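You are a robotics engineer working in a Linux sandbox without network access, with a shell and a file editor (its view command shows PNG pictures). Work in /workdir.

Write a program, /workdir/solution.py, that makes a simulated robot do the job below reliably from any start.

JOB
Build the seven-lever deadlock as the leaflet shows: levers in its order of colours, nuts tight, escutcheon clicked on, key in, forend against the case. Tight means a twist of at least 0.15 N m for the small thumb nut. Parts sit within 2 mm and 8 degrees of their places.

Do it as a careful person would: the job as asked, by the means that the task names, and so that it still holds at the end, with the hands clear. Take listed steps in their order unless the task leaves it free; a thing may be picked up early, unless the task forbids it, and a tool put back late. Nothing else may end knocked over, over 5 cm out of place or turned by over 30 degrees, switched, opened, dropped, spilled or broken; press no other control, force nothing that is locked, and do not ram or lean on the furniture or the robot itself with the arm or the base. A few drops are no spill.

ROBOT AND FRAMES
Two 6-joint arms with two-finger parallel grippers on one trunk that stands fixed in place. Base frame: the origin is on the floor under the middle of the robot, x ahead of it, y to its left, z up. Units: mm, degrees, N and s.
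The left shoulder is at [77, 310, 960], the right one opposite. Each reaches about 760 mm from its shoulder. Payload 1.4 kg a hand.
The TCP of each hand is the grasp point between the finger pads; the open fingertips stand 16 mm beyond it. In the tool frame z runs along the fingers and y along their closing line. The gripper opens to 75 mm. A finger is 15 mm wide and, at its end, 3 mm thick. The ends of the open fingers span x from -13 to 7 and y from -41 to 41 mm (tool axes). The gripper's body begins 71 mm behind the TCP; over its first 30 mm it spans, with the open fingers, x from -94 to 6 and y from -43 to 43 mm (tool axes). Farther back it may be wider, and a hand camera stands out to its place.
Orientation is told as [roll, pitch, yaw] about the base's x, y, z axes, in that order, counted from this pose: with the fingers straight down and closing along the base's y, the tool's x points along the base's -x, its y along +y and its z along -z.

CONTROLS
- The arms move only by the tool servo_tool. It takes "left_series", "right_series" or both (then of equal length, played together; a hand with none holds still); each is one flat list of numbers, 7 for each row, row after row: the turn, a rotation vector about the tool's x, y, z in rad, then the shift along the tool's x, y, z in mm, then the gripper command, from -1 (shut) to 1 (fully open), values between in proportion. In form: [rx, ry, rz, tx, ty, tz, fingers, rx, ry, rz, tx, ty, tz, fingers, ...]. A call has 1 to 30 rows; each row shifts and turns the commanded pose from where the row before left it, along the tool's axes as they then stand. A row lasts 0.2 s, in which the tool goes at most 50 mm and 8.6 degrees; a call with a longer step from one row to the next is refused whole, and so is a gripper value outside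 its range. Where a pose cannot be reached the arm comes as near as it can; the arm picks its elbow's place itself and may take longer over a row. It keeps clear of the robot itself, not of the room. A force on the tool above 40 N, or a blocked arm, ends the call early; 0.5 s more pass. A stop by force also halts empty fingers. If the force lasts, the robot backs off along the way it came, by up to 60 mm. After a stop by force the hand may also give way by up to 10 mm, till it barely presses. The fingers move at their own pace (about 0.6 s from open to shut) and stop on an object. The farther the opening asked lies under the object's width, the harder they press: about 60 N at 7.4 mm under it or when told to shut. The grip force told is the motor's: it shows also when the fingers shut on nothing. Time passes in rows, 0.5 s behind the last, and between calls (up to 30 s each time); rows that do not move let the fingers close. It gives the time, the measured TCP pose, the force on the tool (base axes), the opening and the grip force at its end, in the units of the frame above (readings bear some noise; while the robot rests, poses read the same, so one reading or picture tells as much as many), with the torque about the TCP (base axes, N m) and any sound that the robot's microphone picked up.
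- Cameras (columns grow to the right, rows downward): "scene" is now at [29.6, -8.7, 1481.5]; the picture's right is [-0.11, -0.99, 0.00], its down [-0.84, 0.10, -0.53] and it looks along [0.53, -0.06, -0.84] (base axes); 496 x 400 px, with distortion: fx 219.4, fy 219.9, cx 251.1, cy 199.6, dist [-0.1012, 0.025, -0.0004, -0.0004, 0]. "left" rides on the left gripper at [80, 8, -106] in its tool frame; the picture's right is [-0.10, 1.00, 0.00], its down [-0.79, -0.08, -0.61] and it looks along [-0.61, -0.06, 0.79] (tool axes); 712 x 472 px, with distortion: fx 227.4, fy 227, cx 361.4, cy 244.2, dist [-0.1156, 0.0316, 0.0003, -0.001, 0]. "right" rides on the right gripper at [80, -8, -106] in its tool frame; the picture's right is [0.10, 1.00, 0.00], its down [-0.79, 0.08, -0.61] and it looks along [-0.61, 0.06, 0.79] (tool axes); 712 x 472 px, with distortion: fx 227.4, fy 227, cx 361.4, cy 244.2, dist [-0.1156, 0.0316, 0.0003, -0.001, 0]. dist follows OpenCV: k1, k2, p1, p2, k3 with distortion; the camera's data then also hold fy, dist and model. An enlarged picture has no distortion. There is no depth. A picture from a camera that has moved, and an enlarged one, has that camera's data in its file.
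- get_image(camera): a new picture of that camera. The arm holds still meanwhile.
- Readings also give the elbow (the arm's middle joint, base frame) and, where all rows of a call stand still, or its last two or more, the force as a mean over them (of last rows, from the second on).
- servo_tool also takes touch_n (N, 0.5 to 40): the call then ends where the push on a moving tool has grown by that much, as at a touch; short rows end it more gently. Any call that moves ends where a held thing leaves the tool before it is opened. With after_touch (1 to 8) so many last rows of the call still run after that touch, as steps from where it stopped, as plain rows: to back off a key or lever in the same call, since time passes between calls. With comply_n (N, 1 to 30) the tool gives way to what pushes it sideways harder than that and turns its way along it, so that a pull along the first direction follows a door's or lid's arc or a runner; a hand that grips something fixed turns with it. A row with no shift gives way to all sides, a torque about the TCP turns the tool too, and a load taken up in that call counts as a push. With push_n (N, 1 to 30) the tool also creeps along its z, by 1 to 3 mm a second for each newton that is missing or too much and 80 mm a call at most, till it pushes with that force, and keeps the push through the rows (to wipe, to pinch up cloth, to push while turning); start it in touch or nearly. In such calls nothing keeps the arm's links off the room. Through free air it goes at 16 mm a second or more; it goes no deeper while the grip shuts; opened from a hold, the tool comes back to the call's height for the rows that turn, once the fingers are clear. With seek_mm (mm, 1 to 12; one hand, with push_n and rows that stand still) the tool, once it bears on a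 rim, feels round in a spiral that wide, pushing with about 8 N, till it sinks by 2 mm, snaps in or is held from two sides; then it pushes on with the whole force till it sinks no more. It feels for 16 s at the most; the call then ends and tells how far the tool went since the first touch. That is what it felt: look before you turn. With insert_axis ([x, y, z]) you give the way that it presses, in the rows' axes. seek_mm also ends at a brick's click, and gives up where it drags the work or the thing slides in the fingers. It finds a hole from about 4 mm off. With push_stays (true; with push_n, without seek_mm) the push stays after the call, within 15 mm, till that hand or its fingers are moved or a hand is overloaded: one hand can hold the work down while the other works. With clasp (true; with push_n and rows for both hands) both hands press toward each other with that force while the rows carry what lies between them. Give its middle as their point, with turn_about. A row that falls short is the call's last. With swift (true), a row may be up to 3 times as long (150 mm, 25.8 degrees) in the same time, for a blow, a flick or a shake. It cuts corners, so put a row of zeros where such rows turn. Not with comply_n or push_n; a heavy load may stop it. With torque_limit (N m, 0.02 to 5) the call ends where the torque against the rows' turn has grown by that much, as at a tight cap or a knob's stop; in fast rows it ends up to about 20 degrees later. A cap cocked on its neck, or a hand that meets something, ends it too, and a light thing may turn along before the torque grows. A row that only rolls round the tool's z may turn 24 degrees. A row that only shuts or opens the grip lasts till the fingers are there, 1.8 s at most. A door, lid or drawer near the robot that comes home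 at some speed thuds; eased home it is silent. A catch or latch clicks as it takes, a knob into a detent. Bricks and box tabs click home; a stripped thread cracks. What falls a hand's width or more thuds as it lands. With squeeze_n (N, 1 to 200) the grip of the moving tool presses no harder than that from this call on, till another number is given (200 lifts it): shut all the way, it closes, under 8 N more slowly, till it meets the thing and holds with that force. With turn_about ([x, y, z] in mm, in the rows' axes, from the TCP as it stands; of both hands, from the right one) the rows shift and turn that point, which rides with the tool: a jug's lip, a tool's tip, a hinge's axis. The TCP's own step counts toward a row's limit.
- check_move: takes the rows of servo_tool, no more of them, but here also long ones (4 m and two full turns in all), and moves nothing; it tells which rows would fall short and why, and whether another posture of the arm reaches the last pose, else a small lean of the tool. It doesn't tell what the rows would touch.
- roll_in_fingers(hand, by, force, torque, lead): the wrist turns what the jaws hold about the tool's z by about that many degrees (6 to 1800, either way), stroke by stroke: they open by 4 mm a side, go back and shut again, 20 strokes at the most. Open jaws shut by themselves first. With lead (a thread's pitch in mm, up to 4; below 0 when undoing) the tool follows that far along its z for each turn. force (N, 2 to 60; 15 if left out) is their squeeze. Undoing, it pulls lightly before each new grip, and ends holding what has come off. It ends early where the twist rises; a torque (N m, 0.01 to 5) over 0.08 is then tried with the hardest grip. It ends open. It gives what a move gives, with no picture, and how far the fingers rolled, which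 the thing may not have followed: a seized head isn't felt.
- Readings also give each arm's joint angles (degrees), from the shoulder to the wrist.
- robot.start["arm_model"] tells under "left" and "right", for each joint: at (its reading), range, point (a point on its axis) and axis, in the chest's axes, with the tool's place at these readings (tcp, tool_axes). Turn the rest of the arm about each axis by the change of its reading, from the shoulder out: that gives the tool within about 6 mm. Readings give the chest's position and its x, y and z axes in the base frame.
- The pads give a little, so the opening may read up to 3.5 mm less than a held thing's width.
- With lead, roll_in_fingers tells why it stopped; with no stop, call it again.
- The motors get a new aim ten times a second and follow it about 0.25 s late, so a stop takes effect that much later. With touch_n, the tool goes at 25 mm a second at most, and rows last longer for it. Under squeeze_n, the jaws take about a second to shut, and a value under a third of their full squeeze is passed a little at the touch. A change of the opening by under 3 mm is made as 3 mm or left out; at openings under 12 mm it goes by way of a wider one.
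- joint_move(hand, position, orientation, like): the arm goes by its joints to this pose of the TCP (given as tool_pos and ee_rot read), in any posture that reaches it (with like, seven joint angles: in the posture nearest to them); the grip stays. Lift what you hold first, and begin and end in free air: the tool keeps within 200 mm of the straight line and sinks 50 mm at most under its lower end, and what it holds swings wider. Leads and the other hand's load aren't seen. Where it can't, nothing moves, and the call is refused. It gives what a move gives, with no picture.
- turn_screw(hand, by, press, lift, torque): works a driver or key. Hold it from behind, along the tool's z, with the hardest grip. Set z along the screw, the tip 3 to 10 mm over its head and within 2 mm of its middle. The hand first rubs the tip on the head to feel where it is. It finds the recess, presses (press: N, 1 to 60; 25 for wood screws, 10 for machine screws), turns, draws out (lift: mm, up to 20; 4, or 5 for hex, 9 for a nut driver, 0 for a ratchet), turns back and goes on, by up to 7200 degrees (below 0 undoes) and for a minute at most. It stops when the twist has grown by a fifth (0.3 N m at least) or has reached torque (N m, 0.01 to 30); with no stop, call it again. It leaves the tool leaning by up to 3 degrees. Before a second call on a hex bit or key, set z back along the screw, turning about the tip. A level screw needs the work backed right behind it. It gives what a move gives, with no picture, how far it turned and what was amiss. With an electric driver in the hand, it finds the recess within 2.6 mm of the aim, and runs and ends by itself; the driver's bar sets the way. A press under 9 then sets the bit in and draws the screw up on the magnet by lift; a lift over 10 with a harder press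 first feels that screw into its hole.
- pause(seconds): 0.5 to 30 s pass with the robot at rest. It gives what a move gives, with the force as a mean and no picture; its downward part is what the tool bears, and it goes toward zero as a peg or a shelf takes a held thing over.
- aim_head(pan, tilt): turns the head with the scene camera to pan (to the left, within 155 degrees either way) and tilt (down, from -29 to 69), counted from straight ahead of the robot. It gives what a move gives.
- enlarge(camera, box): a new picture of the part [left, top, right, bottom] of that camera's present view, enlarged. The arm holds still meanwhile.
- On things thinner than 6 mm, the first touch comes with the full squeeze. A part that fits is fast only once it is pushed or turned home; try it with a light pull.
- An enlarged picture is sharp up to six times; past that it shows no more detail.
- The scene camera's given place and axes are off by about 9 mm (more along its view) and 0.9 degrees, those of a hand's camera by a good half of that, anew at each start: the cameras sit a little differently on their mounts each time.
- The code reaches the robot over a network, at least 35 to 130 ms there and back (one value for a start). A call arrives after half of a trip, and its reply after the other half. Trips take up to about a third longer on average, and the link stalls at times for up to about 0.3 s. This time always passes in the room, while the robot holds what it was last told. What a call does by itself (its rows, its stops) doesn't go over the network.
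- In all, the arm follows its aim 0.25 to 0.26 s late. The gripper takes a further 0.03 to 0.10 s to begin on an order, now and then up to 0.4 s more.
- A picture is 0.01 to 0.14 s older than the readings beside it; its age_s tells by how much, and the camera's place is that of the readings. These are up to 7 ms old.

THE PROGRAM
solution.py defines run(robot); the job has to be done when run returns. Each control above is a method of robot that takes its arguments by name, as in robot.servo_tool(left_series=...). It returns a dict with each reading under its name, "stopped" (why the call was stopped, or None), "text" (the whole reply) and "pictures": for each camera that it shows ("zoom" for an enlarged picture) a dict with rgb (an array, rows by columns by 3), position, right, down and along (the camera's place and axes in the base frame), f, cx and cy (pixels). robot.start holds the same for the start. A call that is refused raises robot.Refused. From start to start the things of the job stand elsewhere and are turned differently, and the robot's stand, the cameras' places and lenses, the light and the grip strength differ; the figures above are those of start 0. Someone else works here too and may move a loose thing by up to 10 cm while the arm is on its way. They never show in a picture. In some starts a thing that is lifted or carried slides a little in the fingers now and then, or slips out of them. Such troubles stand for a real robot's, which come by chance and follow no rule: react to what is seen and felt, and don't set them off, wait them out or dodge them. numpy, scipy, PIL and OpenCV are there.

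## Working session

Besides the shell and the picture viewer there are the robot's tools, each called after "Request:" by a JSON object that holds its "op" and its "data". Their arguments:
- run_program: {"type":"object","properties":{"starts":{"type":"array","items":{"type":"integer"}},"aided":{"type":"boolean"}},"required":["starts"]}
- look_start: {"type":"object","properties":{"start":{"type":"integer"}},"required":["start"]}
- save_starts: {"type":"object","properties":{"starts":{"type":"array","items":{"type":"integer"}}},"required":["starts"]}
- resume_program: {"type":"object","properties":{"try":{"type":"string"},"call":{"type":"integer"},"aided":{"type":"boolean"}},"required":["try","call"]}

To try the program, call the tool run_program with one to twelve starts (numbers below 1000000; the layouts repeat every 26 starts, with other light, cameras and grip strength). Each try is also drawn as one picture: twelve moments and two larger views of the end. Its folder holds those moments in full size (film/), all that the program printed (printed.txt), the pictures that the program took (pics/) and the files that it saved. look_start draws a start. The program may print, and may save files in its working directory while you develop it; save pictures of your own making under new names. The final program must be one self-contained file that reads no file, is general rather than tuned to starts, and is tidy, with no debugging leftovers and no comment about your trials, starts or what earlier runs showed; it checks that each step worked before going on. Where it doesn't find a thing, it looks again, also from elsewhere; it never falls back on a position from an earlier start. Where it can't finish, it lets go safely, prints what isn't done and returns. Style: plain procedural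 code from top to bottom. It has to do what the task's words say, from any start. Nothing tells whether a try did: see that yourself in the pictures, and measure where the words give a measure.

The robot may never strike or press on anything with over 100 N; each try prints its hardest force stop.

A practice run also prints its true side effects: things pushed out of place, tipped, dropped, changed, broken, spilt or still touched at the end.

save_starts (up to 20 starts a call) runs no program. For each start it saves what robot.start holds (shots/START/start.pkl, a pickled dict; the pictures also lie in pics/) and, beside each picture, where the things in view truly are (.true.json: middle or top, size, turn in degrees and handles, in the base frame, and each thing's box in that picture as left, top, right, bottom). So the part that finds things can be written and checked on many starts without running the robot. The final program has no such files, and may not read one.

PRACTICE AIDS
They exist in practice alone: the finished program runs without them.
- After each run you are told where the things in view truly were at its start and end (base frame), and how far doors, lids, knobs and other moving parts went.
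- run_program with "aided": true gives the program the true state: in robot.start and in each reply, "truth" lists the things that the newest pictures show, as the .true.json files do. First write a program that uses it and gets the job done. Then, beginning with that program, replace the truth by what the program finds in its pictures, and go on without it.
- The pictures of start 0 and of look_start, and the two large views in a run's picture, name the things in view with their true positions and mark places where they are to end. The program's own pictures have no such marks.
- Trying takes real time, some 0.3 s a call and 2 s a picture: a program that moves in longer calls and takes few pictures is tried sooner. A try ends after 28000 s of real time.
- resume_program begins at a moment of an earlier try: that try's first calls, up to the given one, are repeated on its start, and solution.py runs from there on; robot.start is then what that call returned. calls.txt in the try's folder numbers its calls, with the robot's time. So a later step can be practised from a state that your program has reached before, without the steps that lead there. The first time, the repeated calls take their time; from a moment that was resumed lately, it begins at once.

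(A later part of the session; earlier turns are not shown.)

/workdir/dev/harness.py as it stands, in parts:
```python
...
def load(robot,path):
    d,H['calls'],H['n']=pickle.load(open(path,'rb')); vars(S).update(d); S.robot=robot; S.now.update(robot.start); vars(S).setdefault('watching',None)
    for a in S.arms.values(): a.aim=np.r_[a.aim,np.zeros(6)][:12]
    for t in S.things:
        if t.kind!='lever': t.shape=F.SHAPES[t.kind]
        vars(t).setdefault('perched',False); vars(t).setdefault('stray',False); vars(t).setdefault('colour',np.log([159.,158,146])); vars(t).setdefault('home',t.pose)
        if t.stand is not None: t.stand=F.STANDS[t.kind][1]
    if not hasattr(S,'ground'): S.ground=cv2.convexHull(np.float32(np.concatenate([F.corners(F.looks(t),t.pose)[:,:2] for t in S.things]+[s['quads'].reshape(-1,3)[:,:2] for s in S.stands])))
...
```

```bash
cd /workdir/dev; cat look.py
```

```text
from scipy.optimize import least_squares, linear_sum_assignment
from plan import *

# ---------------------------------------------------------------- finding things
# A thing has a kind, a pose, a shape, and a stand (a shape in its frame) while it rests on one.
TOP = flat(500, -10, TABLE)
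TOP_HALF = (330, 570)
FINGER_REACH = 1.3    # mm by which the fingers reach beyond their fitted outline
ON_EDGE = ("key", "forend")    # parts that stand on edge, and show only that edge to the hand that holds them
# How a part may be tilted that leans on something.
TILTS = [(0, 0), *product([0], (-15, 15, -30, 30)), *product((-22, 22, -42, 42), [0]), *product((-20, 20), repeat=2)]
# Where the colour of a lever and of the guide is read.
LEVER_SPOTS = np.array([(x, y, LEVER) for x in (-18, -15, -12, -8, -4, 0, 24, 27) for y in (-5, -2, 2, 5)])
GUIDE_SPOTS = np.mgrid[-5:6:5, -6:7:6, 4:19:7].reshape(3, -1).T
KIT = {"case": 1, "key": 1, "forend": 1, "cover": 1, "slide": 1, "lever": 7, "guide": 1, "escutcheon": 1, "nut": 2}


def stitch(pics, f):
    """Joins enlarged pictures of one camera into one."""
    low = np.min([-np.array([p["cx"], p["cy"]]) / p["f"] for p in pics], 0) * f
    high = np.max([(np.array(p["rgb"].shape[1::-1]) - (p["cx"], p["cy"])) / p["f"] for p in pics], 0) * f
    size = tuple(int(n) for n in high - low)
    total, weight = np.zeros((*size[::-1], 3), np.float32), np.zeros(size[::-1], np.float32)
    for p in pics:
        k = f / p["f"]
        M = np.array([[k, 0, -k * p["cx"] - low[0]], [0, k, -k * p["cy"] - low[1]]])
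        fade = np.outer(*[np.minimum(np.arange(n), np.arange(n)[::-1]).clip(0, 20) for n in p["rgb"].shape[:2]])
        fade = cv2.warpAffine(fade.astype(np.float32), M, size) + 1e-4
        total += fade[..., None] * cv2.warpAffine(p["rgb"], M, size, flags=cv2.INTER_CUBIC, borderMode=cv2.BORDER_REPLICATE)
        weight += fade
    return {**pics[0], "rgb": (total / weight[..., None]).round().astype(np.uint8), "f": f, "cx": -low[0], "cy": -low[1]}


def top_view():
    """The whole work top in one sharp view from the scene camera."""
    lens = S.lenses["scene"]
    rim = apply(TOP, [(x * TOP_HALF[0], y * TOP_HALF[1], z) for x in (-1, 1) for y in (-1, 0, 1) for z in (0, 40)])
    uv = np.clip(lens_pixels("scene", apply(inv(S.head), rim)), 0, lens["size"])
    tile = lens["size"] * max(lens["f"] / 1250, 1 / 6)
    low, high = uv.min(0), uv.max(0) - tile
    xs, ys = (np.linspace(a, b, int(np.ceil((b - a) / t / 0.92)) + 1) for a, b, t in zip(low, high, tile))
    pics = [enlarge("scene", np.array([x, y]), np.array([x, y]) + tile) for y in ys for x in xs]
    return {**make_view(stitch(pics, 1300.0)), "pose": S.head, "name": "scene"}


def lay_flat(C, thing, T, z):
    """The level pose at height z that shows to the camera at C as T (camera frame) does."""
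    W = C @ T
    mid = corners(looks(thing), np.eye(4)).mean(0) * (thing.kind != "leaflet")
    origin, seen = C[:3, 3], apply(W, mid)
    level = pose(R=W[:3, :3]) if thing.kind == "leaflet" else flat(yaw=yaw_of(W))
    return shifted(level, origin + (seen - origin) * (z + mid[2] - origin[2]) / (seen[2] - origin[2]) - apply(level, mid))


def face_colour(view, T, spots):
    """The median log colour at spots of a face with pose T (camera frame)."""
    uv = np.clip(np.round(pixels(view, apply(T, spots))).astype(int), 0, view["size"] - 1)
    return np.log(np.median(view["rgb"][uv[:, 1], uv[:, 0]], 0) + 8.0)


def lever_colour(view, lever):
    """A lever's colour in a view of the scene camera, from the part of it that the robot does not hide."""
    C = inv(view["pose"])
    shown = ~hidden(apply(C, apply(lever.pose, LEVER_SPOTS) - (6, 0, 0)), apply(C, ROBOT["quads"]))
    return face_colour(view, C @ lever.pose, LEVER_SPOTS[shown] if shown.any() else LEVER_SPOTS[:4])


def colour_gaps(some, others, light_weight=0.2):
    d = np.array(some)[:, None] - np.array(others)
    light = d.mean(2, keepdims=True)
    return ((d - light) ** 2).sum(2) + light_weight * light[..., 0] ** 2


def overlap(a, b):
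    """Whether two things would take the same room on the top."""
    hulls = [cv2.convexHull(corners(t.shape, t.pose)[:, :2].astype(np.float32)) for t in (a, b)]
    return cv2.intersectConvexConvex(*hulls)[0] > 0.25 * min(cv2.contourArea(h) for h in hulls)


def fit_cut(view, lever, T, spread, hide):
    """Gives a lever that shows at T the belly and gate that fit it best; gives that fit."""
    fit, lever.shape = max(((refine(view, s, T, T, spread, hide, (2.5, 1.5, 1)), s) for s in CUTS), key=lambda fit: fit[0][1])
    return fit


def sightings(view, kind, centre, half, count):
    """Things of a kind that may lie in the view as they were laid out, within half of centre, each with its score."""
    C = inv(view["pose"])
    height, stand = STANDS.get(kind, (0.0, None))
    yaw, turn = (0, 0) if kind == "nut" else (-90, 30) if kind == "case" else (-90, 90) if stand and kind != "lever" else (0, 180)
    found, sway, hide = [], 0.7 if view["name"] == "scene" else 2, apply(C, ROBOT["quads"])
    spread = (sway, sway, 3, 5, 5, 6)
    for guess in scan(view, placed(MARKS[kind], flat(yaw=yaw)), C @ flat(*centre[:2], TABLE + height), half, turn, count=count):
        thing = SimpleNamespace(kind=kind, shape=SHAPES[kind], stand=stand, built=kind == "case", missed=[])
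        thing.sure = thing.perched = thing.stray = False
        shape = stand if kind == "cover" else looks(thing)
        thing.seen, thing.score = search(view, shape, guess @ flat(yaw=yaw), 4, 0, spread, hide, 1)
        if kind == "lever" and 0.35 < thing.score < 0.6:
            thing.seen, thing.score = fit_cut(view, thing, thing.seen, spread, hide)
        thing.pose = thing.home = lay_flat(view["pose"], thing, thing.seen, TABLE + height)
        found.append(thing)
    return found


def pick_out(view, found, count, known):
    """The best of the sightings that are neither hidden by known things nor in their place."""
    chosen = []
    for thing in sorted(found, key=lambda t: -t.score):
        if len(chosen) == count or thing.score < 0.5:
            break
        middle = apply(thing.seen, corners(thing.shape, np.eye(4)).mean(0, keepdims=True))
        behind = thing.kind != "case" and hidden(middle, screens(view, known + chosen))[0]
        if not behind and not any(overlap(thing, other) for other in known + chosen if other.kind != "leaflet"):
            chosen.append(thing)
    return chosen


def screens(view, things):
    """The faces of the things, of the empty stands, of the robot and of the hands that are out, in the view's frame."""
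    quads = [shape["quads"] for shape in (ROBOT, *S.stands)] + [apply(t.pose, looks(t)["quads"]) for t in things]
    quads += [apply(hand(side), fingers(S.now[side + "_opening"])["quads"]) for side in (S.working, S.watching) if side]
    if S.working not in (view["name"], None):
        quads.append(apply(hand(S.working), BODY["quads"]))
    return apply(inv(view["pose"]), np.concatenate(quads))


def add_missing(view, centre, half):
    """Seeks the parts that are still missing between the known things in a view, and levers also beside the known ones."""
    bare = blanked(view, screens(view, S.things))
    for kind, count in KIT.items():
        if len(of_kind(kind)) < count:
            found = sightings(bare, kind, centre, half, 15)
            for lever, aside in product(of_kind("lever"), (-58, 58) if kind == "lever" and view["name"] == "scene" else ()):
                found += sightings(bare, kind, apply(lever.pose, (0, aside, 0)), 12, 3)
            S.things += pick_out(view, found, count - len(of_kind(kind)), S.things)


def survey():
    """Finds the case and all parts; gives the picture that shows them."""
    view = top_view()
    for kind, count in KIT.items():
        found = sightings(view, kind, TOP[:3, 3], TOP_HALF, 10 + 3 * count)
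        S.things += pick_out(view, found, count, S.things)
    add_missing(view, TOP[:3, 3], TOP_HALF)
    return {key: view[key] for key in ("rgb", "size", "f", "c")}


def find_sheet(view):
    """The pose (camera frame) and score of the bright four-cornered sheet that has the leaflet's panels."""
    grey = cv2.GaussianBlur(view["rgb"].min(2), (0, 0), 0.7)
    K = np.array([[view["f"], 0, view["c"][0]], [0, view["f"], view["c"][1]], [0, 0, 1]])
    fits = [(np.eye(4), 0.0)]
    for level in range(60, 250, 8):
        for contour in cv2.findContours(np.uint8(grey > level), cv2.RETR_EXTERNAL, cv2.CHAIN_APPROX_SIMPLE)[0]:
            hull = cv2.convexHull(contour, clockwise=True)
            quad = cv2.approxPolyDP(hull, 0.02 * cv2.arcLength(hull, True), True)[:, 0].astype(float)
            if len(quad) == 4 and cv2.contourArea(hull) > 0.04 * view["f"] ** 2:
                quad = np.roll(quad, -np.argmax(quad[:, 1] - quad[:, 0]), 0)
                _, turn, shift = cv2.solvePnP(np.c_[SHEET, np.zeros(4)], quad, K, None, flags=cv2.SOLVEPNP_SQPNP)
                T = pose(shift.ravel(), rot(np.degrees(turn.ravel())))
                fits.append(refine(view, SHAPES["leaflet"], T, T, (5, 5, 5, 20, 20, 30), reaches=(3, 2, 1.5, 1)))
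    return max(fits, key=lambda fit: fit[1])


def read_leaflet():
    """Finds the leaflet, and gives the colours that it shows for the seven levers, first to last."""
    region = [(x, y, z) for x in (450, 1050) for y in (-480, 480) for z in (TABLE, TABLE + 320)]
    for least in (0.3, 0.5):
        view = look("scene", np.array(region))
        T, score = find_sheet(view)
        if score < least:
            return None
        region = corners(SHAPES["leaflet"], view["pose"] @ T, 25)
    leaflet = SimpleNamespace(kind="leaflet", shape=SHAPES["leaflet"], stand=None, built=False, seen=T)
    leaflet.pose = lay_flat(view["pose"], leaflet, T, TABLE)
    S.things.append(leaflet)
    lever = np.array([(32.5 + k, 51.5 - 0.33 * k + d, 0) for k in range(-4, 3) for d in (-1, 0, 1)])
    return [face_colour(view, T, lever + (PANEL_X + PANEL_W * (k % 6), PANEL_Y + PANEL_H * (2 - k // 6), 0)) for k in range(2, 9)]


def find_fingers(side):
    """Finds where the hand's camera sits, from its picture of the fingers."""
    arm = S.arms[side]
    poses = []
    for opening in (75, 45):
        shape = fingers(set_jaws(side, opening))
        view = look(side, apply(hand(side), [(x, y, z) for x in (-35, 15) for y in (-58, 58) for z in (-25, 25)]))
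        fits = [search(view, shape, inv(arm.mount) @ flat(z=z), 25, 0, (0.4, 0.4, 0.4, 4, 4, 4)) for z in range(-15, 16, 5)]
        poses.append(max(fits, key=lambda fit: fit[1]))
    if min(score for _, score in poses) < 0.4:
        return False
    arm.mount = flat(z=-FINGER_REACH) @ inv(blend(poses[0][0], poses[1][0], 0.5))
    return True


def viewpoints(side, point, maps, distance=100.0):
    """Joint angles at which the hand's camera has the point in view from well above."""
    found = []
    for yaw in range(-120, 121, 20):
        for lean in (0, -20, -40):
            T = tool_pose(point, yaw, lean) @ flat(-15 + 0.7 * lean, 0, -distance)
            q = inverse(side, T)
            if joint_room(q) > 8 and hand_room(maps, T, 75, "wide") > 35:
                found.append(q)
    return found


def look_round(point, radius):
    """A hand camera's view of the top within radius of the point, or None where no hand can have one."""
    maps = height_maps()
    for distance in (1.2 * radius, 1.2 * radius + 60, 1.2 * radius + 120):
        aim = np.array([np.clip(point[0], 250, 700), point[1], TABLE + 20])
        options = [(side, q) for side in SIGN for q in viewpoints(side, aim, maps, distance)]
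        if options:
            cameras = [(forward(side, q) @ S.arms[side].mount)[:3, 3] for side, q in options]
            costs = [np.linalg.norm(C[:2] - (max(point[0], 230), point[1])) + 60 * (side != S.working) for C, (side, _) in zip(cameras, options)]
            side, q = options[int(np.argmin(costs))]
            S.arms[side].opening = 75.0
            travel(side, forward(side, q), 25)
            return look(side, corners(block(-radius, radius, -radius, radius, 0, 30), flat(*point[:2], TABLE)))
    return None


def adjust(sights, mounts, head):
    """Fits the joints' offsets, the cameras' poses and the landmarks' places to all sights of the landmarks."""
    marks = list({id(thing): thing for _, _, thing, _ in sights}.values())
    start = [t.pose for t in marks]

    def unpack(x):
        for k, (side, arm) in enumerate(S.arms.items()):
            arm.offset = arm.usual = x[9 * k:9 * k + 6]
            arm.mount = pose(R=rot(x[9 * k + 6:9 * k + 9])) @ mounts[side]
        S.head = head @ pose(x[21:24], rot(x[18:21]))
        for thing, T, (dx, dy, yaw) in zip(marks, start, x[24:].reshape(-1, 3)):
            thing.pose = T @ flat(dx, dy, 0, yaw)

    def errors(x):
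        unpack(x)
        out = [x[:24] / np.r_[np.tile([0.7, 1.5, 2, 3, 1.5, 3, 0.4, 0.4, 0.4], 2), [0.6] * 3, 5, 5, 9]]
        for name, q, thing, seen in sights:
            C = S.head if name == "scene" else forward(name, q + S.arms[name].offset) @ S.arms[name].mount
            a, b = (corners(looks(thing), T) for T in (seen, inv(C) @ thing.pose))
            across = (a[:, :2] / a[:, 2:] - b[:, :2] / b[:, 2:]) * a[:, 2].mean() / 1.5
            miss = np.r_[across.ravel(), (a - b)[:, 2].mean() * (name != "scene")]
            out.append(miss / (1 + (miss ** 2).mean() / 4) ** 0.25)
        return np.concatenate(out)

    fit = least_squares(errors, np.zeros(24 + 3 * len(marks)), method="lm")
    return errors(fit.x)


def calibration_tour(side):
    """Things to look at with a hand, each with the joint angles for it: the case from three sides, and parts far apart."""
    case, maps, tour = of_kind("case")[0], height_maps(), []
    options = viewpoints(side, apply(case.pose, (0, 0, 40)), maps)
    for _ in range(min(3, len(options))):
        tour.append((case, max(options, key=lambda q: min([np.linalg.norm(q - seen) for _, seen in tour], default=-abs(q[5])))))
    parts = [(t, viewpoints(side, t.pose[:3, 3], maps)) for t in of_kind("lever", "key", "slide") if t.pose[1, 3] * SIGN[side] > -100]
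    parts = [(t, min(options, key=lambda q: abs(q[5]))) for t, options in parts if options]
    for _ in range(min(2, len(parts))):
        tour.append(max(parts, key=lambda part: min([gap(part[0].pose, t.pose)[0] for t, _ in tour], default=0)))
    return tour


def match(shot):
    """The pose (camera frame) in which a shot's thing shows, or None."""
    side, thing = shot.side, shot.thing
    C = inv(forward(side, shot.q + S.arms[side].offset) @ S.arms[side].mount)
    tilts = [(0, 0, 0)] + [(a, b, 0) for a in (-4, 4) for b in (-4, 4)] * (thing.kind == "case")
    for tilt in tilts:
        for z in (0, -14, 14, -28, 28)[:5 if thing.kind == "case" else 3]:
            guess = C @ thing.pose @ pose((0, 0, z), rot(tilt))
            seen, score = search(shot.view, looks(thing), guess, 26 if thing.kind == "lever" else 50, 8, (3, 3, 3, 8, 8, 10), shot.hide, 2)
            if score > 0.52:
< truncated lines 275-345 >
...    note("bearings", score, inv(guess) @ T)
            if score > 0.5:
                view["pose"] = shifted(view["pose"], (F - view["pose"] @ T)[:3, 3])
                place_hand(view["name"], view["pose"] @ inv(S.arms[view["name"]].mount))
                return True
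    return False


def float_of(thing, T, play):
    """How far a part that seems to be perched at T is above what it lies on, within play."""
    return np.clip(hover(height_maps(thing)["tight"], apply(T, surface(thing.shape["quads"], 2.0))), -play, play)


def locate(side, thing):
    """Measures a loose thing's pose with a hand's camera; False where it is not there."""
    rest, sway, astray = rest_of(thing), 5 if thing.perched else 0.5, thing.perched or thing.stray
    shape, L, spread = placed(looks(thing), rest), thing.pose @ inv(rest), (sway, sway, 4, 6, 6, 3)
    halves = (0, 180) if not thing.sure and thing.kind in ("guide", "escutcheon", "forend", "cover", "key") else (0,)
    for radius, turn, heights in ((9, 10, (0,)), (24, 20, (-7, 0, 7))):
        view = look(side, corners(shape, L, np.r_[1, 1, 0] * (40 if astray else radius + 3)))
        play = 2 if astray and take_bearings(view, thing, L[:3, 3]) else 10
        C, hide = inv(view["pose"]), screens(view, near(L[:3, 3], thing))
        turn *= thing.kind != "nut" or abs(rest[2, 2]) < 0.5
        fits = [max((search(view, shape, C @ L @ flat(z=z, yaw=yaw), radius, turn, spread, hide) for z in heights), key=lambda fit: fit[1])
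                for yaw in halves]
        T, score = fits[int(fits[-1][1] > fits[0][1] + 0.1 * (thing.stand is not None))]
        if thing.kind == "lever" and not thing.sure and score > 0.35:
            T, score = fit_cut(view, thing, T, spread, hide)
        note("locate", thing, [f[1] for f in fits], inv(L) @ view["pose"] @ T)
        if score > least_score(thing) and (not thing.perched or own_share(view, shape, T, hide, lock_marks(view)) > 0.6 * score):
            break
    else:
        return False
    if thing.kind == "guide" and not thing.sure:
        thing.colour = face_colour(view, T @ rest, GUIDE_SPOTS)
    W = view["pose"] @ T
    if thing.perched:
        error = float_of(thing, W @ rest, play)
    else:
        W, error = flat(*W[:3, 3], yaw_of(W)), W[2, 3] - L[2, 3]
    place_hand(side, shifted(hand(side), (0, 0, -error)))
    thing.pose, thing.sure = shifted(W, (0, 0, -error)) @ rest, True
    return True


def search_views(last):
    """Views in which to look for a lost thing, each with the middle and half size of what it shows."""
    if last is not None:
        yield look_round(last, 90), last, 80
        park()
        yield top_view(), TOP[:3, 3], TOP_HALF
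    spots = [np.array([x, y, TABLE]) for x in (230, 400, 570, 720) for y in range(-425, 426, 170)]
    for spot in spots if last is None else sorted(spots, key=lambda spot: np.linalg.norm(spot - last)):
        yield look_round(spot, 110), spot, 100


def find_missing():
    """Looks with the hands for the parts that the scene camera does not show."""
    views = search_views(None)
    while missing := [kind for kind, count in KIT.items() if len(of_kind(kind)) < count]:
        view, centre, half = next(views, (None, None, None))
        if centre is None:
            raise Stuck(f"the {missing[0]} is nowhere to be seen")
        if view:
            add_missing(view, centre, half)


def lying_fits(view, thing, centre, half, tilts, guesses=()):
    """The poses in which a loose part may lie within half of centre, on the top or perched on something, the likeliest first."""
    C, maps, own = inv(view["pose"]), height_maps(thing, 6), surface(thing.shape["quads"], 3.0)
    top, known = maps["tight"], lock_marks(view)
    twins, leaflet = [C @ t.pose for t in of_kind(thing.kind) if t is not thing], of_kind("leaflet")[0]
    hide = np.concatenate([screens(view, []), 0.2 * apply(C @ leaflet.pose, block(-218, 218, -3, 305, -1, 0)["quads"])])
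    around = centre + np.mgrid[-1:1:41j, -1:1:41j, 0:1].reshape(3, -1).T * np.r_[np.ones(2) * half + 30, 0]
    highest = min(heights_at(top, around).max(), TABLE + RIM + COVER)

    def misleads(W):
        """Whether the pose is that of another part of the kind, or fits any straight edge or block."""
        T = C @ W
        middle = middle_of(thing, T)
        alike = [middle_of(thing, other) for other in twins if thing.kind == "nut" or abs(T[:3, 0] @ other[:3, 0]) > 0.98]
        side_on = abs(T[:3, 2] @ middle) < 0.25 * np.linalg.norm(middle)
        if thing.kind == "guide" and thing.sure and covered(W, "wide") > 0.4:
            return side_on or colour_gaps([face_colour(view, T, GUIDE_SPOTS)], [thing.colour], 0)[0, 0] > 0.02
        if thing.kind == "lever" and side_on:
            return True
        return any(np.linalg.norm(middle * other[2] / middle[2] - other) < (11 if thing.kind == "nut" else 6) for other in alike)

    def covered(W, kind="tight"):
        return np.mean(heights_at(maps[kind], apply(W, own)) > TABLE)

    def fit(W, rest, may_perch=True):
        shape, L = placed(looks(thing), rest), C @ W @ inv(rest)
        for perched in {covered(W, "wide") > 0, covered(W) > 0.4} & {False, may_perch}:
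            sway = 12 if perched else 1
            T, score = refine(view, shape, L, L, (sway, sway, 5, 5, 5, 6), hide)
            P, shown = view["pose"] @ T, len(outline(view, shape, T, hide)[0])
            borne = abs(hover(top, apply(P @ rest, own))) < 10 if perched else abs(P[2, 3] - TABLE) < 11 and tilt_of(P) < 6
            if borne and score > least_score(thing) and shown_share(view, shape, T, hide) > 0.5 and not misleads(P @ rest):
                even = 1 if thing.kind == "cover" else evenness(view, shape, T, screens(view, near(P[:3, 3], thing)))
                worth = (score - 0.2 - 0.03 * perched) * np.sqrt(even * shown * T[2, 3] / view["f"])
                if even > 0.4 and weakest_share(view, shape, T, hide) > 0.55 * score and own_share(view, shape, T, hide, known) > 0.6 * score:
                    fits.append(SimpleNamespace(pose=P @ rest, score=score, perched=perched, worth=worth))

    fits = []
    for W, z in product(guesses, (-5, 0, 5)):
        rest = rest_of(SimpleNamespace(kind=thing.kind, pose=W))
        for T in scan(view, placed(looks(thing), rest), C @ W @ inv(rest) @ flat(z=z), 12, 6, hide, 2):
            fit(view["pose"] @ T @ rest, rest)
    rests = RESTS[thing.kind][thing.kind == "key":None if thing.sure or thing.kind != "lever" else 1]
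    bare = blanked(view, screens(view, [t for t in S.things if t is not thing]))
    for rest in rests:
        for T in scan(bare, placed(looks(thing), rest), C @ flat(*centre[:2], TABLE), half, 180):
            fit(view["pose"] @ T @ rest, rest, False)
    for rest, tilt in product(rests, tilts):
        Q, may_perch = pose(R=rot((*tilt, 0))) @ rest, thing.kind == "lever" or is_squat(thing, rest)
        for height in np.arange(TABLE + 8 * any(tilt), highest + 8 if may_perch else TABLE + 1, 20 if any(tilt) else 17):
            poses = [view["pose"] @ T @ Q for T in scan(view, placed(looks(thing), Q), C @ flat(*centre[:2], height), half, 180, count=12)]
            poses = [W for W in poses if abs(hover(top, apply(W, own))) < 14 or height == TABLE and covered(W) < 0.4]
            for W in [W for W in poses if not misleads(W)][:3]:
                fit(W, rest, may_perch)
    if fits:
        W = max(fits, key=lambda found: found.worth).pose
        middle, rest = pose(middle_of(thing, W)), rest_of(SimpleNamespace(kind=thing.kind, pose=W))
        for tilt in product((-8, 0, 8), repeat=2) if covered(W, "wide") and is_squat(thing, rest) else ():
            fit(middle @ pose(R=rot((*tilt, 0))) @ inv(middle) @ W, rest)
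    return sorted(fits, key=lambda found: -found.worth)


def look_closely(thing, T):
    """A close view of a part that may lie at T, from another side than the last view; None where no hand can have one."""
    maps, spots, options = height_maps(), apply(T, surface(thing.shape["quads"], 5.0)), []
    middle, other_eye = middle_of(thing, T), eye(S.working or "scene")[:3, 3]
    quads = np.concatenate([shape["quads"] for shape in (ROBOT, *S.stands, *[placed(looks(t), t.pose) for t in near(middle, thing)])])
    for side, distance in product(SIGN, (55, 90, 220)):
        for q in viewpoints(side, middle, maps, distance):
            C = forward(side, q) @ S.arms[side].mount
            P = apply(inv(C), spots)
            P = P[~hidden(P, apply(inv(C), quads))]
            if len(P) > 3 and trunk_cost(side, forward(side, q), 75) < np.inf:
                a, b = (v / np.linalg.norm(v) for v in (C[:3, 3] - middle, other_eye - middle))
                area = cv2.contourArea(cv2.convexHull(np.float32(P[:, :2] / P[:, 2:]))) * (a[2] ** 3 if thing.kind == "cover" else 1)
                options.append((area * min(0.3 + np.linalg.norm(a - b), 0.8) * (1 + (side == S.working)), side, q))
    if not options:
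        return None
    _, side, q = max(options, key=lambda option: option[0])
    S.arms[side].opening = 75.0
    travel(side, forward(side, q), 25)
    return look(side, corners(thing.shape, T, 30))


def confirm(thing, found):
    """Looks closely whether a lost part lies as it was found, and takes its pose where it does."""
    view, middle = look_closely(thing, found.pose), middle_of(thing, found.pose)
    if view is None:
        return False
    play = 2 if take_bearings(view, thing, middle) else 10
    fits = lying_fits(view, thing, middle, 20, TILTS[:1], [found.pose])
    if not fits or fits[0].perched:
        fits = sorted(fits + lying_fits(view, thing, middle, 20, TILTS[1:]), key=lambda fit: -fit.worth)
    note("confirm", thing, found.pose, [(f.score, f.worth, f.pose) for f in fits[:2]])
    agreed = fits and max(gap(fits[0].pose, found.pose)) < 12
    if not fits or max(fits[0].score - 0.05, agreed * (fits[0].score + found.score) / 2) < least_score(thing) + 0.04:
        return False
    thing.pose, thing.perched, thing.stray, thing.missed = fits[0].pose, fits[0].perched, play == 2, []
    if thing.perched:
        thing.pose = shifted(thing.pose, (0, 0, -float_of(thing, thing.pose, play)))
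    else:
        put_level(thing)
    return True


def put_level(thing):
    """Takes it that a part lies level on the bare top."""
    L = thing.pose @ inv(rest_of(thing))
    thing.pose, thing.perched, thing.missed = flat(*L[:2, 3], TABLE, yaw_of(L)) @ rest_of(thing), False, []


def find_again(thing):
    """Looks for a part that is not where it was: round that place, on the whole top, then everywhere from close by."""
    last, tried = middle_of(thing), []
    if thing.stand is not None:
        S.stands.append(placed(thing.stand, thing.pose))
        thing.home, thing.stand = thing.pose, None

    def tries_left(found):
        return 1 + (found.score > least_score(thing) + 0.2) - sum(np.linalg.norm(middle_of(thing, found.pose) - p) < 12 for p in tried)

    for view, centre, half in search_views(last):
        if view and view["name"] != "scene":
            take_bearings(view, thing, centre)
        for tilts, least in ((TILTS[:1], least_score(thing) + 0.1), (TILTS, 0)) if view else ():
            fits = lying_fits(view, thing, centre, half, tilts, [thing.home, thing.pose])
            note("lying", thing, [(f.score, f.worth, f.pose) for f in fits[:3]])
            for _ in range(2):
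                fits = [found for found in fits if found.score > least and tries_left(found) > 0]
                if fits:
                    if confirm(thing, fits[0]):
                        note("found again", thing, thing.pose, thing.perched)
                        return
                    tried.append(middle_of(thing, fits[0].pose))
    raise Stuck(f"the {thing.kind} is nowhere to be seen")


def held_pose():
    return hand(S.working) @ S.in_hand


def lock_shape():
    """The case with all that is built into it and shows, in the case's frame."""
    frame = inv(of_kind("case")[0].pose)
    return join(*[placed(t.shape, frame @ t.pose) for t in S.things if t.built and t.kind != "cover"])


def look_at_lock(side, seated=None):
    """Finds where the hand truly is from a picture of the lock; gives the view, or None where the lock does not show."""
    case = of_kind("case")[0]
    points = corners(SHAPES["case"], case.pose, (4, -8, 0))
    if S.held or seated:
        points = np.vstack([points, corners(S.held.shape, held_pose(), 6) if S.held else corners(seated.shape, seated.seat, 3)])
    view = look(side, points)
    hide = screens(view, [t for t in near(case.pose[:3, 3]) if not t.built])
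    if S.held:
        hide = np.concatenate([hide, apply(inv(view["pose"]) @ held_pose(), looks(S.held)["quads"])])
    guess, shape, spread = inv(view["pose"]) @ case.pose, lock_shape(), (0.3, 0.3, 0.6, 4, 4, 3)
    T, score = max(refine(view, shape, guess, guess, spread, hide), search(view, shape, guess, 6, 0, spread, hide, 1), key=lambda fit: fit[1])
    for z in (0, -9, 9):
        if score < 0.42:
            T, score = max((T, score), search(view, shape, guess @ flat(z=z), 22, 3, (1.5, 1.5, 2, 6, 6, 6), hide), key=lambda fit: fit[1])
    note("lock", score, inv(guess) @ T)
    if score < 0.36:
        return None
    view["pose"] = case.pose @ inv(T)
    place_hand(side, view["pose"] @ inv(S.arms[side].mount))
    return view


def find_in_hand(views):
    """Measures how the held part sits in the fingers, where it may have slid; False where it does not show well enough."""
    guess, shape, H = held_pose(), looks(S.held), hand(S.working)
    sights = [(view, inv(view["pose"]), screens(view, near(H[:3, 3]))) for view in views]
    turns = S.held.kind != "nut"
    spread = (1.5, 1.5, 1.5 if turns else 0.01, 2, 2, 2)

    def best(starts):
        return max((refine_in(sights, shape, P, P, spread) for P in starts), key=lambda fit: fit[1], default=(guess, 0.0))

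    def scanned(P, radius, turn, count):
        view, C, hide = sights[0]
        return [] if S.held.kind in ON_EDGE else [view["pose"] @ T for T in scan(view, shape, C @ P, radius, turn * turns, hide, count)]

    T, score = best([guess])
    slid = [shifted(guess, 4 * H[:3, :3] @ (np.cos(a), 0, np.sin(a))) for a in np.arange(8) * np.pi / 4]
    other = best(slid + scanned(guess, 4, 4, 2))
    T, score = other if other[1] > score + 0.03 else (T, score)
    if score < (0.3 if S.held.kind == "cover" else 0.5):
        rolls = range(-12, 13, 6) if S.held.kind == "key" and S.width > 20 else (0,)
        swings = [rot((0, tilt, 0) + roll * S.in_hand[:3, 0]) for tilt in range(-21, 22, 7) for roll in rolls]
        tilted = [H @ pose((0, 0, 12 + z), swing) @ flat(z=-12) @ S.in_hand for swing in swings for z in (-3, 0, 3)]
        other = best([Q for P in tilted for Q in scanned(P, 7, 6, 1) or [P]])
        T, score = other if other[1] > score + 0.1 else (T, score)
    note("in hand", S.held, score, inv(guess) @ T)
    if score > 0.33:
        S.in_hand = inv(H) @ T
    return score > 0.33
```

```bash
cd /workdir/dev; cat job.py; sed -n 270,350p look.py; cat ../runs/074_start139/log.txt | cut -c1-220 | head -60; ls ../runs/074_start139/v
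```

```text
from fit import *

# ---------------------------------------------------------------- the job


def begin(robot):
    S.robot, S.now = robot, dict(robot.start)
    S.things, S.stands, S.clicks = [], [], 0
    S.held = S.in_hand = S.working = S.watching = None
    pictures = robot.start["pictures"]
    S.lenses = {name: {"f": p["f"], "cx": p["cx"], "cy": p["cy"], "dist": p["dist"], "size": np.array(p["rgb"].shape[1::-1], float)}
                for name, p in pictures.items()}
    S.arms = {side: SimpleNamespace(offset=np.zeros(6), usual=np.zeros(6), sag=np.zeros(6), way=np.zeros(6), opening=75.0, lost=False,
                                    mount=inv(read_pose(S.now, side)) @ camera_pose(pictures[side])) for side in SIGN}
    for side in SIGN:
        anchor(side)
    for side in sorted(SIGN, key=lambda side: -S.now[side + "_tool_pos"][1] * SIGN[side]):
        S.working = side
        park()


def prepare():
    """Reads the leaflet, finds all things and learns the errors of the arms and cameras."""
    for pan, tilt in ((0, 56), (0, 48), (12, 52), (-12, 52)):
        command("aim_head", pan=pan, tilt=tilt)
        S.head, S.things = camera_pose(command("get_image", camera="scene")["pictures"]["scene"]), []
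        S.colours = read_leaflet()
        view = survey()
        if S.colours and of_kind("case"):
            break
    else:
        raise Stuck("the leaflet or the case is nowhere to be seen")
    for side, sign in SIGN.items():
        places = [(110, -60 * sign, 0), (50, -160 * sign, 30)]
        while not find_fingers(side):
            if not places:
                raise Stuck(f"the {side} hand's camera does not show the fingers")
            travel(side, shifted(PARK[side], places.pop()), 35)
    calibrate()
    find_missing()
    S.ground = cv2.convexHull(np.float32(np.concatenate([corners(looks(t), t.pose)[:, :2] for t in S.things])))
    for lever in of_kind("lever"):
        lever.colour = lever_colour({**view, "pose": S.head}, lever)


def build_order():
    """The parts in the leaflet's order, each with its seat in the lock's frame and how far from the seat it comes free."""
    levers = of_kind("lever")
    order = linear_sum_assignment(colour_gaps(S.colours, [lever.colour for lever in levers]))[1]
    steps = [(of_kind("guide")[0], flat(*POCKET, FLOOR), 3.0), (of_kind("slide")[0], flat(13.5, PIVOT[1], FLOOR), PIVOT_TOP - FLOOR)]
    for k, i in enumerate(order):
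        z = FLOOR + TAIL + k * LEVER
        steps.append((levers[i], flat(PIVOT[0] + 23, PIVOT[1], z), PIVOT_TOP - z))
    steps.append((of_kind("cover")[0], flat(z=RIM), STUD_TOP - RIM))
    steps += [(nut, flat(*stud, RIM + COVER), STUD_TOP - RIM - COVER) for nut, stud in zip(of_kind("nut"), STUDS)]
    steps.append((of_kind("escutcheon")[0], flat(POCKET[0], POCKET[1] + 0.3, RIM + COVER - 4), 4.1))
    steps.append((of_kind("key")[0], flat(POCKET[0], POCKET[1] + 3.45, FLOOR), RIM + COVER + 8 - FLOOR))
    steps.append((of_kind("forend")[0], flat(52, 0, 18.1), 17.0))
    for thing, seat, clear in steps:
        thing.seat, thing.clear = of_kind("case")[0].pose @ seat, clear
    return [thing for thing, _, _ in steps]


def give_up(why, undone):
    """Tells what is not done, lays down what is held and takes the hands away."""
    print(f"Stopped: {why}. Not done: {undone}.")
    try:
        if S.held:
            set_down(S.working)
        park()
    except Exception as more:
        print(f"The hands could not be taken clear: {more}.")


def run(robot):
    to_do = None
    try:
        begin(robot)
        prepare()
        to_do = build_order()
        note("ORDER", to_do)
        while to_do:
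            install(to_do[0])
            if to_do[0].kind == "nut":
                note("SAVE", "nut")
                tighten(to_do[0])
            note("SAVE", to_do[0].kind)
            to_do.pop(0)
        park()
        print("The deadlock is built.")
    except Exception as why:
        note("TRACE")
        give_up(why, "the whole job" if to_do is None else ", ".join(thing.kind for thing in to_do) or "taking the hands clear")
    for tilt in tilts:
        for z in (0, -14, 14, -28, 28)[:5 if thing.kind == "case" else 3]:
            guess = C @ thing.pose @ pose((0, 0, z), rot(tilt))
            seen, score = search(shot.view, looks(thing), guess, 26 if thing.kind == "lever" else 50, 8, (3, 3, 3, 8, 8, 10), shot.hide, 2)
            if score > 0.52:
                return seen
    return None


def calibrate():
    """Looks at the case and some parts with each hand, to learn where the hands and the scene camera truly are."""
    case = of_kind("case")[0]
    mounts, head = {side: arm.mount for side, arm in S.arms.items()}, S.head
    sights, unmatched = [("scene", None, case, case.seen)], []

    def add_sight(shot):
        seen = match(shot)
        note("sight", shot.side, shot.thing, seen is not None)
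        if seen is not None:
            sights.extend([("scene", None, shot.thing, shot.thing.seen)] * (shot.thing is not case) + [(shot.side, shot.q, shot.thing, seen)])
            adjust(sights, mounts, head)
            for thing in S.things:
                if not any(thing is sight[2] for sight in sights):
                    thing.pose = lay_flat(S.head, thing, thing.seen, thing.pose[2, 3])
        return seen is not None

    for side in S.arms:
        for thing, q in calibration_tour(side):
            travel(side, forward(side, q), 35)
            view = look(side, corners(looks(thing), thing.pose, (45, 45, 0)))
            shot = SimpleNamespace(side=side, q=read_joints(side), thing=thing, view=view, hide=screens(view, []))
            if not add_sight(shot):
                unmatched.append(shot)
    for shot in unmatched:
        add_sight(shot)
    for side in S.arms:
        if sum(name == side for name, *_ in sights) < 2:
            raise Stuck(f"the {side} hand's camera does not find the case")


def near(point, without=None):
    return [t for t in S.things if t is not without and t is not S.held and np.linalg.norm(t.pose[:2, 3] - point[:2]) < 170]


def place_hand(side, T):
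    """Takes it that the hand truly is at T."""
    S.arms[side].offset = inverse(side, T) - read_joints(side)


def least_score(thing):
    """The share of a thing's outline that has to be found: less for the clear cover, more for the plain guide."""
    return {"cover": 0.38, "guide": 0.5}.get(thing.kind, 0.45)


def lock_marks(view):
    """The marks of the lock's edges in a view."""
    return edge_marks(view, lock_shape(), inv(view["pose"]) @ of_kind("case")[0].pose)[2]


def shown_share(view, shape, T, hide):
    """How much of a shape's outline lies in the view and is not hidden."""
    return len(outline(view, shape, T, hide)[0]) / (len(outline(view, shape, T, margin=-1e4)[0]) + 1)


def take_bearings(view, thing, point):
    """Corrects where a hand's view of a thing was taken from, by the lock, a stand or a part on one near the point; False where none shows."""
    shapes = [placed(lock_shape(), of_kind("case")[0].pose), *[shape for shape in S.stands if len(shape["ends"])]]
    shapes += [placed(looks(t), t.pose) for t in S.things if t.stand is not None and t is not thing]
    marks = [(shape, pose(corners(shape, np.eye(4)).mean(0))) for shape in shapes]
    hide = screens(view, [])
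    for shape, F in sorted(marks, key=lambda mark: np.linalg.norm(mark[1][:2, 3] - point[:2]))[:3]:
        shape, guess = placed(shape, inv(F)), inv(view["pose"]) @ F
        if shown_share(view, shape, guess, hide) > 0.6:
            fits = [search(view, shape, guess @ flat(z=z), 14, 0, (1, 1, 2, 6, 6, 6), hide, 2) for z in (-7, 0, 7)]
            T, score = max(fits, key=lambda fit: fit[1])
            note("bearings", score, inv(guess) @ T)
            if score > 0.5:
                view["pose"] = shifted(view["pose"], (F - view["pose"] @ T)[:3, 3])
                place_hand(view["name"], view["pose"] @ inv(S.arms[view["name"]].mount))
                return True
    return False
Traceback (most recent call last):
  File "/workdir/dev/full.py", line 2487, in run
    prepare()
    ~~~~~~~^^
  File "/workdir/dev/full.py", line 2440, in prepare
    raise Stuck("the leaflet or the case is nowhere to be seen")
full.Stuck: the leaflet or the case is nowhere to be seen
1.jpg
1.pkl
10.jpg
10.pkl
11.jpg
11.pkl
12.jpg
12.pkl
2.jpg
2.pkl
3.jpg
3.pkl
4.jpg
4.pkl
5.jpg
5.pkl
6.jpg
6.pkl
7.jpg
7.pkl
8.jpg
8.pkl
9.jpg
9.pkl
```

```bash
cd /workdir/dev; cat harness.py; cat stub.py dropstub.py raw.py v.py; cat /tmp/w/c108.py; cat /tmp/w/pl.py
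```

```text
import sys,pickle,time,traceback,os,json; sys.path.insert(0,'/workdir/dev')
import numpy as np, cv2
import full as F
from full import S
np.set_printoptions(precision=1,suppress=True,linewidth=200)
H=dict(calls=0,n=0,view=None,depth=0); LOG=open('log.txt','w'); os.makedirs('v',exist_ok=True); T0=time.time()
def fmt(x):
    if isinstance(x,np.ndarray) and x.shape==(4,4): return f"[{x[0,3]:.1f} {x[1,3]:.1f} {x[2,3]:.1f}|{' '.join(f'{a:.1f}' for a in F.rotvec(x[:3,:3]))}]"
    if isinstance(x,(float,np.floating)): return f'{x:.2f}'
    if hasattr(x,'kind'): return x.kind
    if isinstance(x,(tuple,list)): return '('+' '.join(fmt(a) for a in x[:8])+')'
    if isinstance(x,dict): return '{}'
    return str(x)
def note(*a):
    if a[0]=='ORDER': S.order=list(a[1]); return save('ready')
    if a[0]=='TRACE': return LOG.write(traceback.format_exc())
    if a[0]=='SAVE': return save(a[1])
    print(f"{H['calls']} {S.now['time_s']:.0f}s v{H['n']}",*[fmt(x) for x in a],file=LOG,flush=True)
F.note=note
def overlay(view,shape,T,screens,im,col):
    X,al=F.edge_points(shape,*F.outline(view,shape,T,screens,step=4))
    if not len(X): return
    P,uv,n=F.project_edges(view,T,X,al); off,w=F.nearest_edges(view,uv,n,1.0)
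    for p,ww in zip(uv,w): cv2.circle(im,(int(p[0]*16),int(p[1]*16)),12,col if ww>0.3 else (255,0,0),-1,cv2.LINE_AA,4)
PEND=[]
def flush(keep=0):
    while len(PEND)>keep: flush1(PEND.pop(0))
def flush1(v):
    im=(255*(v['rgb']/255.)**.7).astype(np.uint8)
    fits=v.get('fits',{})
    if v['name']=='scene' and v['size'][0]>1000:
        for t in S.things: overlay(v,t.shape,F.inv(v['pose'])@t.pose if t.kind!='leaflet' else t.seen,None,im,(0,255,255))
    else:
        for k,(sh,T,scr,s) in enumerate(fits.values()):
            overlay(v,sh,T,scr,im,[(0,255,255),(255,255,0),(255,0,255)][k%3]); cv2.putText(im,f'{s:.2f}',(80+50*k,14),0,.5,(255,255,0),1)
    cv2.imwrite(f"v/{v['n']}.jpg",im[...,::-1])
    pickle.dump({**{k:v[k] for k in('f','c','pose','name','hand','opening')},'png':cv2.imencode('.jpg',v['rgb'],[1,97])[1],'fits':[(len(sh['ends']),T,s) for sh,T,scr,s in fits.values()],'held':v['held']},open(f"v/{v['n']}.pkl",'wb'))
def viewer(f):
    def g(*a,**k):
        flush(1); v=f(*a,**k); H['n']+=1; v['n']=H['n']; PEND.append(v); s=v['name']
        v['hand']=F.hand(s) if s!='scene' else None; v['opening']=S.now.get(s+'_opening'); v['held']=S.held and S.held.kind; return v
    return g
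F.look=viewer(F.look); F.top_view=viewer(F.top_view)
_refine=F.refine_in
def refine(sights,shape,T,*a,**k):
    T,s=_refine(sights,shape,T,*a,**k); key=len(shape['ends'])
    for view,C,screens in sights:
        d=view.setdefault('fits',{})
        if key not in d or s>d[key][3]: d[key]=(shape,C@T,screens,s)
    return T,s
F.refine_in=refine
_command=F.command
def command(control,**a):
    H['calls']+=1; r=_command(control,**a)
    ex=[l for l in r['text'].split('\n') if not l.startswith(('left_','right_','chest','head','time','stops so far','stopped in')) and 'allow a turn' not in l and l.strip()]
    if r.get('stopped') or (ex and control not in('enlarge','get_image')): note('!',control,str(r.get('stopped'))[:110],' / '.join(ex)[:300])
    return r
F.command=command
def save(name):
    d={k:v for k,v in vars(S).items() if k!='robot'}; d['now']={k:v for k,v in S.now.items() if k not in('pictures','truth')}
    pickle.dump((d,H['calls'],H['n']),open(f"cp_{H['calls']}.pkl",'wb')); note('CHECKPOINT',name,f'real {time.time()-T0:.0f}')
def load(robot,path):
    d,H['calls'],H['n']=pickle.load(open(path,'rb')); vars(S).update(d); S.robot=robot; S.now.update(robot.start); vars(S).setdefault('watching',None)
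    for a in S.arms.values(): a.aim=np.r_[a.aim,np.zeros(6)][:12]
    for t in S.things:
        if t.kind!='lever': t.shape=F.SHAPES[t.kind]
        vars(t).setdefault('perched',False); vars(t).setdefault('stray',False); vars(t).setdefault('colour',np.log([159.,158,146])); vars(t).setdefault('home',t.pose)
        if t.stand is not None: t.stand=F.STANDS[t.kind][1]
    if not hasattr(S,'ground'): S.ground=cv2.convexHull(np.float32(np.concatenate([F.corners(F.looks(t),t.pose)[:,:2] for t in S.things]+[s['quads'].reshape(-1,3)[:,:2] for s in S.stands])))
def guard(f):
    def run(robot):
        try: f(robot)
        except Exception: print(traceback.format_exc()[-900:]); LOG.write(traceback.format_exc())
        flush(); LOG.flush()
    return run
GL=[]
_glide=F.glide
def glide(side,goals,free=True,extra=0.0):
    arm=S.arms[side]; q0=F.joints(side); a0=arm.aim.copy(); r=_glide(side,goals,free,extra); q1=F.joints(side)
    with open('glide.txt','a') as f, np.printoptions(precision=2,floatmode='fixed',sign=' '):
        print(H['calls'],side[0],len(goals),'F' if free else 'C','q',q1.round(),'sag',arm.sag.round(1),'err',q1-goals[-1],'lag',arm.aim[:6]-F.read_joints(side),'mm',(F.hand(side)-F.forward(side,goals[-1]))[:3,3].round(1),'f',np.array(S.now[side+'_wrist_force']).round(0),file=f)
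    return r
F.glide=glide
def photo(n=3,sides=('left','right'),dist=60):
    case=F.of_kind('case')[0]
    for side in sides:
        maps=F.height_maps(); opts=F.viewpoints(side,F.apply(case.pose,(0,0,40)),maps,dist); vis=[]
        for _ in range(min(n,len(opts))):
            sp=[min([np.linalg.norm(q-v) for v in vis],default=-abs(q[5])) for q in opts]; vis.append(opts[int(np.argmax(sp))])
            S.arms[side].opening=75; F.travel(side,F.forward(side,vis[-1]),20); F.look_at_lock(side)
def nutyaw(): return [t["yaw"] for t in S.now.get("truth") or [] if "nut" in t["name"] and t["centre"][2] > 780]
F.nutyaw=nutyaw
_plan=F.plan_for
def plan_for(t,fine=False):
    H['plans']=H.get('plans',0)+(not fine)
    if H['plans']>H.get('most',999): raise F.Stuck('plan limit')
    return _plan(t,fine)
F.plan_for=plan_for
_find=F.find_again
def find_again(t):
    S.seek=True; save('lost '+t.kind); S.seek=False; _find(t)
F.find_again=find_again
def drops(chance):
    put=F.put_in; done=set(); rng=np.random.default_rng()
    def put_in(side,t,width):
        if id(t) not in done:
            done.add(id(t))
            if rng.random()<chance.get(t.kind,0):
                way=F.way_over(side,F.hand(side),F.shifted(F.hand_for(t,t.clear+4),(0,0,6)),F.travel.__defaults__[0]); u=rng.random()
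                F.glide(side,way[:max(1,int(u*len(way)))]); note('DROP',t.kind,u,F.held_pose())
                S.held=None; F.set_jaws(side,width+5); F.set_jaws(side,0); S.held=t
                if S.now[side+'_opening']<0.4*width: raise F.Slipped
                note('REGRIPPED'); raise F.Slipped
        return put(side,t,width)
    F.put_in=put_in
def go_on(path,count=99):
    def run(robot):
        H['most']=8*count; load(robot,path); to_do=[t for t in S.order if not t.built][:count]
        try:
            if getattr(S,'seek',False): F.find_again(to_do[0])
            for t in to_do:
                F.install(t)
                if t.kind=='nut': save('nut'); F.tighten(t)
                save(t.kind)
            F.park()
        except F.Stuck as e: F.give_up(e,'rest')
    return guard(run)
import sys; sys.path.insert(0,'/workdir/dev')
from harness import *
run=guard(F.run)
import sys; sys.path.insert(0,'/workdir/dev')
from harness import *
drops(dict(guide=.5,slide=.5,lever=.2,cover=1,nut=.5,escutcheon=.7,key=.7,forend=.7))
F.tighten=lambda nut: None
run=guard(F.run)
import cv2,pickle,numpy as np,glob,sys
# raw.py cols scale RUN_START:id ...
c,k=int(sys.argv[1]),float(sys.argv[2]); ims=[]
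for a in sys.argv[3:]:
    r,n=a.split(':'); r=glob.glob(f"/workdir/runs/*{r.replace('_','_start')}")[0]
    v=pickle.load(open(f'{r}/v/{n}.pkl','rb')); im=cv2.imdecode(v['png'],1)[...,::-1]
    im=(255*(im/255.)**.7).astype(np.uint8); im=cv2.resize(im,(int(712*k),int(472*k)),interpolation=cv2.INTER_AREA); cv2.putText(im,a,(4,16),0,.5,(0,255,255),1); ims.append(im)
ims+=[0*ims[0]]*(-len(ims)%c)
cv2.imwrite('/workdir/pics/m.png',np.vstack([np.hstack(ims[i:i+c]) for i in range(0,len(ims),c)]))
import sys,cv2,glob; sys.path.insert(0,'/workdir/dev')
from vw import sheet
# v.py RUN_START cols scale ids...
r=glob.glob(f"/workdir/runs/*{sys.argv[1].replace('_','_start')}")[0]; ids=[]
for a in sys.argv[4:]: ids+=list(range(int(a.split('-')[0]),int(a.split('-')[-1])+1))
sheet([cv2.imread(f'{r}/v/{i}.jpg')[...,::-1] for i in ids],int(sys.argv[2]),sc=float(sys.argv[3]),labels=ids)
import sys; sys.path.insert(0,'/workdir/dev')
from harness import *
from full import *
import harness
F.note=lambda *a: print('   ',*[fmt(x) for x in a])
D=pickle.load(open('/workdir/runs/066_start108/cp_256.pkl','rb'))[0]; vars(S).update(D)
t=of_kind('cover')[0]; W=t.pose.copy()
def view_of(n,side):
    f=f'/workdir/runs/064_start108/pics/{n}_zoom.png'; pic={**json.load(open(f[:-3]+'json')),'rgb':cv2.imread(f)[...,::-1].copy()}
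    s=SIGN[side]; M=camera_pose(dict(position=(80,8*s,-106),right=(-.1*s,1,0),down=(-.79,-.08*s,-.61),along=(-.61,-.06*s,.79)))
    T=camera_pose(pic)@inv(M); S.now[side+'_tool_pos']=T[:3,3]; S.now[side+'_ee_rot']=Rotation.from_matrix(T[:3,:3]@FINGERS_DOWN).as_euler('xyz',degrees=True)
    S.working=side; S.arms[side].offset=S.arms[side].usual.copy(); S.now[side+'_opening']=75
    return {**make_view(pic),'pose':camera(side),'name':side}
ims=[]
for n in (335,338,368,371,373,376):
    v=view_of(n,'right'); print(n); take_bearings(v,t,middle_of(t,W))
    L=inv(v['pose'])@W; hide=screens(v,[]); hide2=screens(v,near(W[:3,3],t))
    for h in hide,hide2:
        T,s=max((refine(v,looks(t),L@flat(x,y),L@flat(x,y),(12,12,5,5,5,6),h) for x in(-2,0,2) for y in (-2,0,2)),key=lambda f:f[1])
        print('  score',fmt(s),fmt(inv(L)@T),'shown',fmt(shown_share(v,looks(t),T,h)),'weakest',fmt(weakest_share(v,looks(t),T,h)),'steep',fmt(abs(T[:3,2]@T[:3,3])/np.linalg.norm(T[:3,3])),'dist',fmt(np.linalg.norm(T[:3,3])))
    im=(255*(v['rgb']/255.)**.7).astype(np.uint8); overlay(v,looks(t),T,hide,im,(0,255,255)); ims.append(im)
    g=flat(401.3,-106.4,745.5,-112.6)
    for tl in (TILTS[:1],TILTS[1:]): print('  ',fmt([(f.score,f.worth,f.perched,f.pose) for f in lying_fits(v,t,middle_of(t,g),20,tl,[g])[:2]]))
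cv2.imwrite('/workdir/pics/m108.png',np.vstack([np.hstack(ims[:3]),np.hstack(ims[3:])])[...,::-1])
import sys; sys.path.insert(0,'/workdir/dev')
from harness import *
from full import *
F.note=lambda *a: print('   ',*[fmt(x) for x in a])
class Done(Exception): pass
def tr(*a,**k): raise Done
F.travel=tr
def ld(r,c):
    D=pickle.load(open(f'/workdir/runs/{r.replace("_","_start")}/cp_{c}.pkl','rb'))[0]; vars(S).update(D)
    for t in S.things: vars(t).setdefault('stray',False)
    return [t for t in S.order if not t.built][0]
if __name__=='__main__':
  for a in sys.argv[1:]:
    t=ld(*a.split(':')); t0=time.time(); print(a,t.kind,fmt(t.pose),t.perched,'case',fmt(inv(of_kind('case')[0].pose)@pose(middle_of(t))))
    p=F.plan_for(t)
    if p: print('  plan',p.side,fmt([p.grip.pose,p.grip.width,p.here,p.opening,p.spot]))
    else:
        print('  sweeps',len(sweeps(t,height_maps(t)['tight'])))
        try: F.nudge(t); print('  no nudge')
        except Done: pass
    print('  ',round(time.time()-t0),'s')
```

```bash
cd /workdir/dev; python3 v.py 74_139 3 0.8 1-6; python3 - <<'E'
import pickle
for i in range(1,13):
    v=pickle.load(open(f'/workdir/runs/074_start139/v/{i}.pkl','rb')); print(i,v['f'],[(n,round(s,2)) for n,T,s in v['fits']])
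E
```

```text
1 289.3 [(15, np.float64(0.6))]
2 807.8 [(15, np.float64(0.71))]
3 1300.0 [(960, np.float64(0.46)), (336, np.float64(0.5)), (300, np.float64(0.53)), (36, np.float64(0.52)), (68, np.float64(0.56)), (159, np.float64(0.65)), (123, np.float64(0.73)), (246, np.float64(0.56)), (288, np.float64(0.6))]
4 294.6 [(15, np.float64(0.6))]
5 876.7 [(15, np.float64(0.7))]
6 1300.0 [(960, np.float64(0.45)), (336, np.float64(0.53)), (300, np.float64(0.5)), (36, np.float64(0.57)), (68, np.float64(0.58)), (159, np.float64(0.64)), (123, np.float64(0.77)), (246, np.float64(0.48)), (288, np.float64(0.64))]
7 285.3 [(15, np.float64(0.59))]
8 734.1 [(15, np.float64(0.72))]
9 1300.0 [(960, np.float64(0.47)), (336, np.float64(0.49)), (300, np.float64(0.53)), (36, np.float64(0.52)), (68, np.float64(0.54)), (159, np.float64(0.69)), (123, np.float64(0.7)), (246, np.float64(0.48)), (288, np.float64(0.63))]
10 285.8 [(15, np.float64(0.58))]
11 826.7 [(15, np.float64(0.7))]
12 1300.0 [(960, np.float64(0.46)), (336, np.float64(0.52)), (300, np.float64(0.56)), (36, np.float64(0.62)), (68, np.float64(0.58)), (159, np.float64(0.68)), (123, np.float64(0.77)), (246, np.float64(0.55)), (288, np.float64(0.66))]
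```

View /workdir/pics/m.png

```text
read_image /workdir/pics/m.png failed: ret.returncode=1, ret.stderr=b'convert: the picture is 5787x1634 pixels; each side may be at most 4096\n'
```

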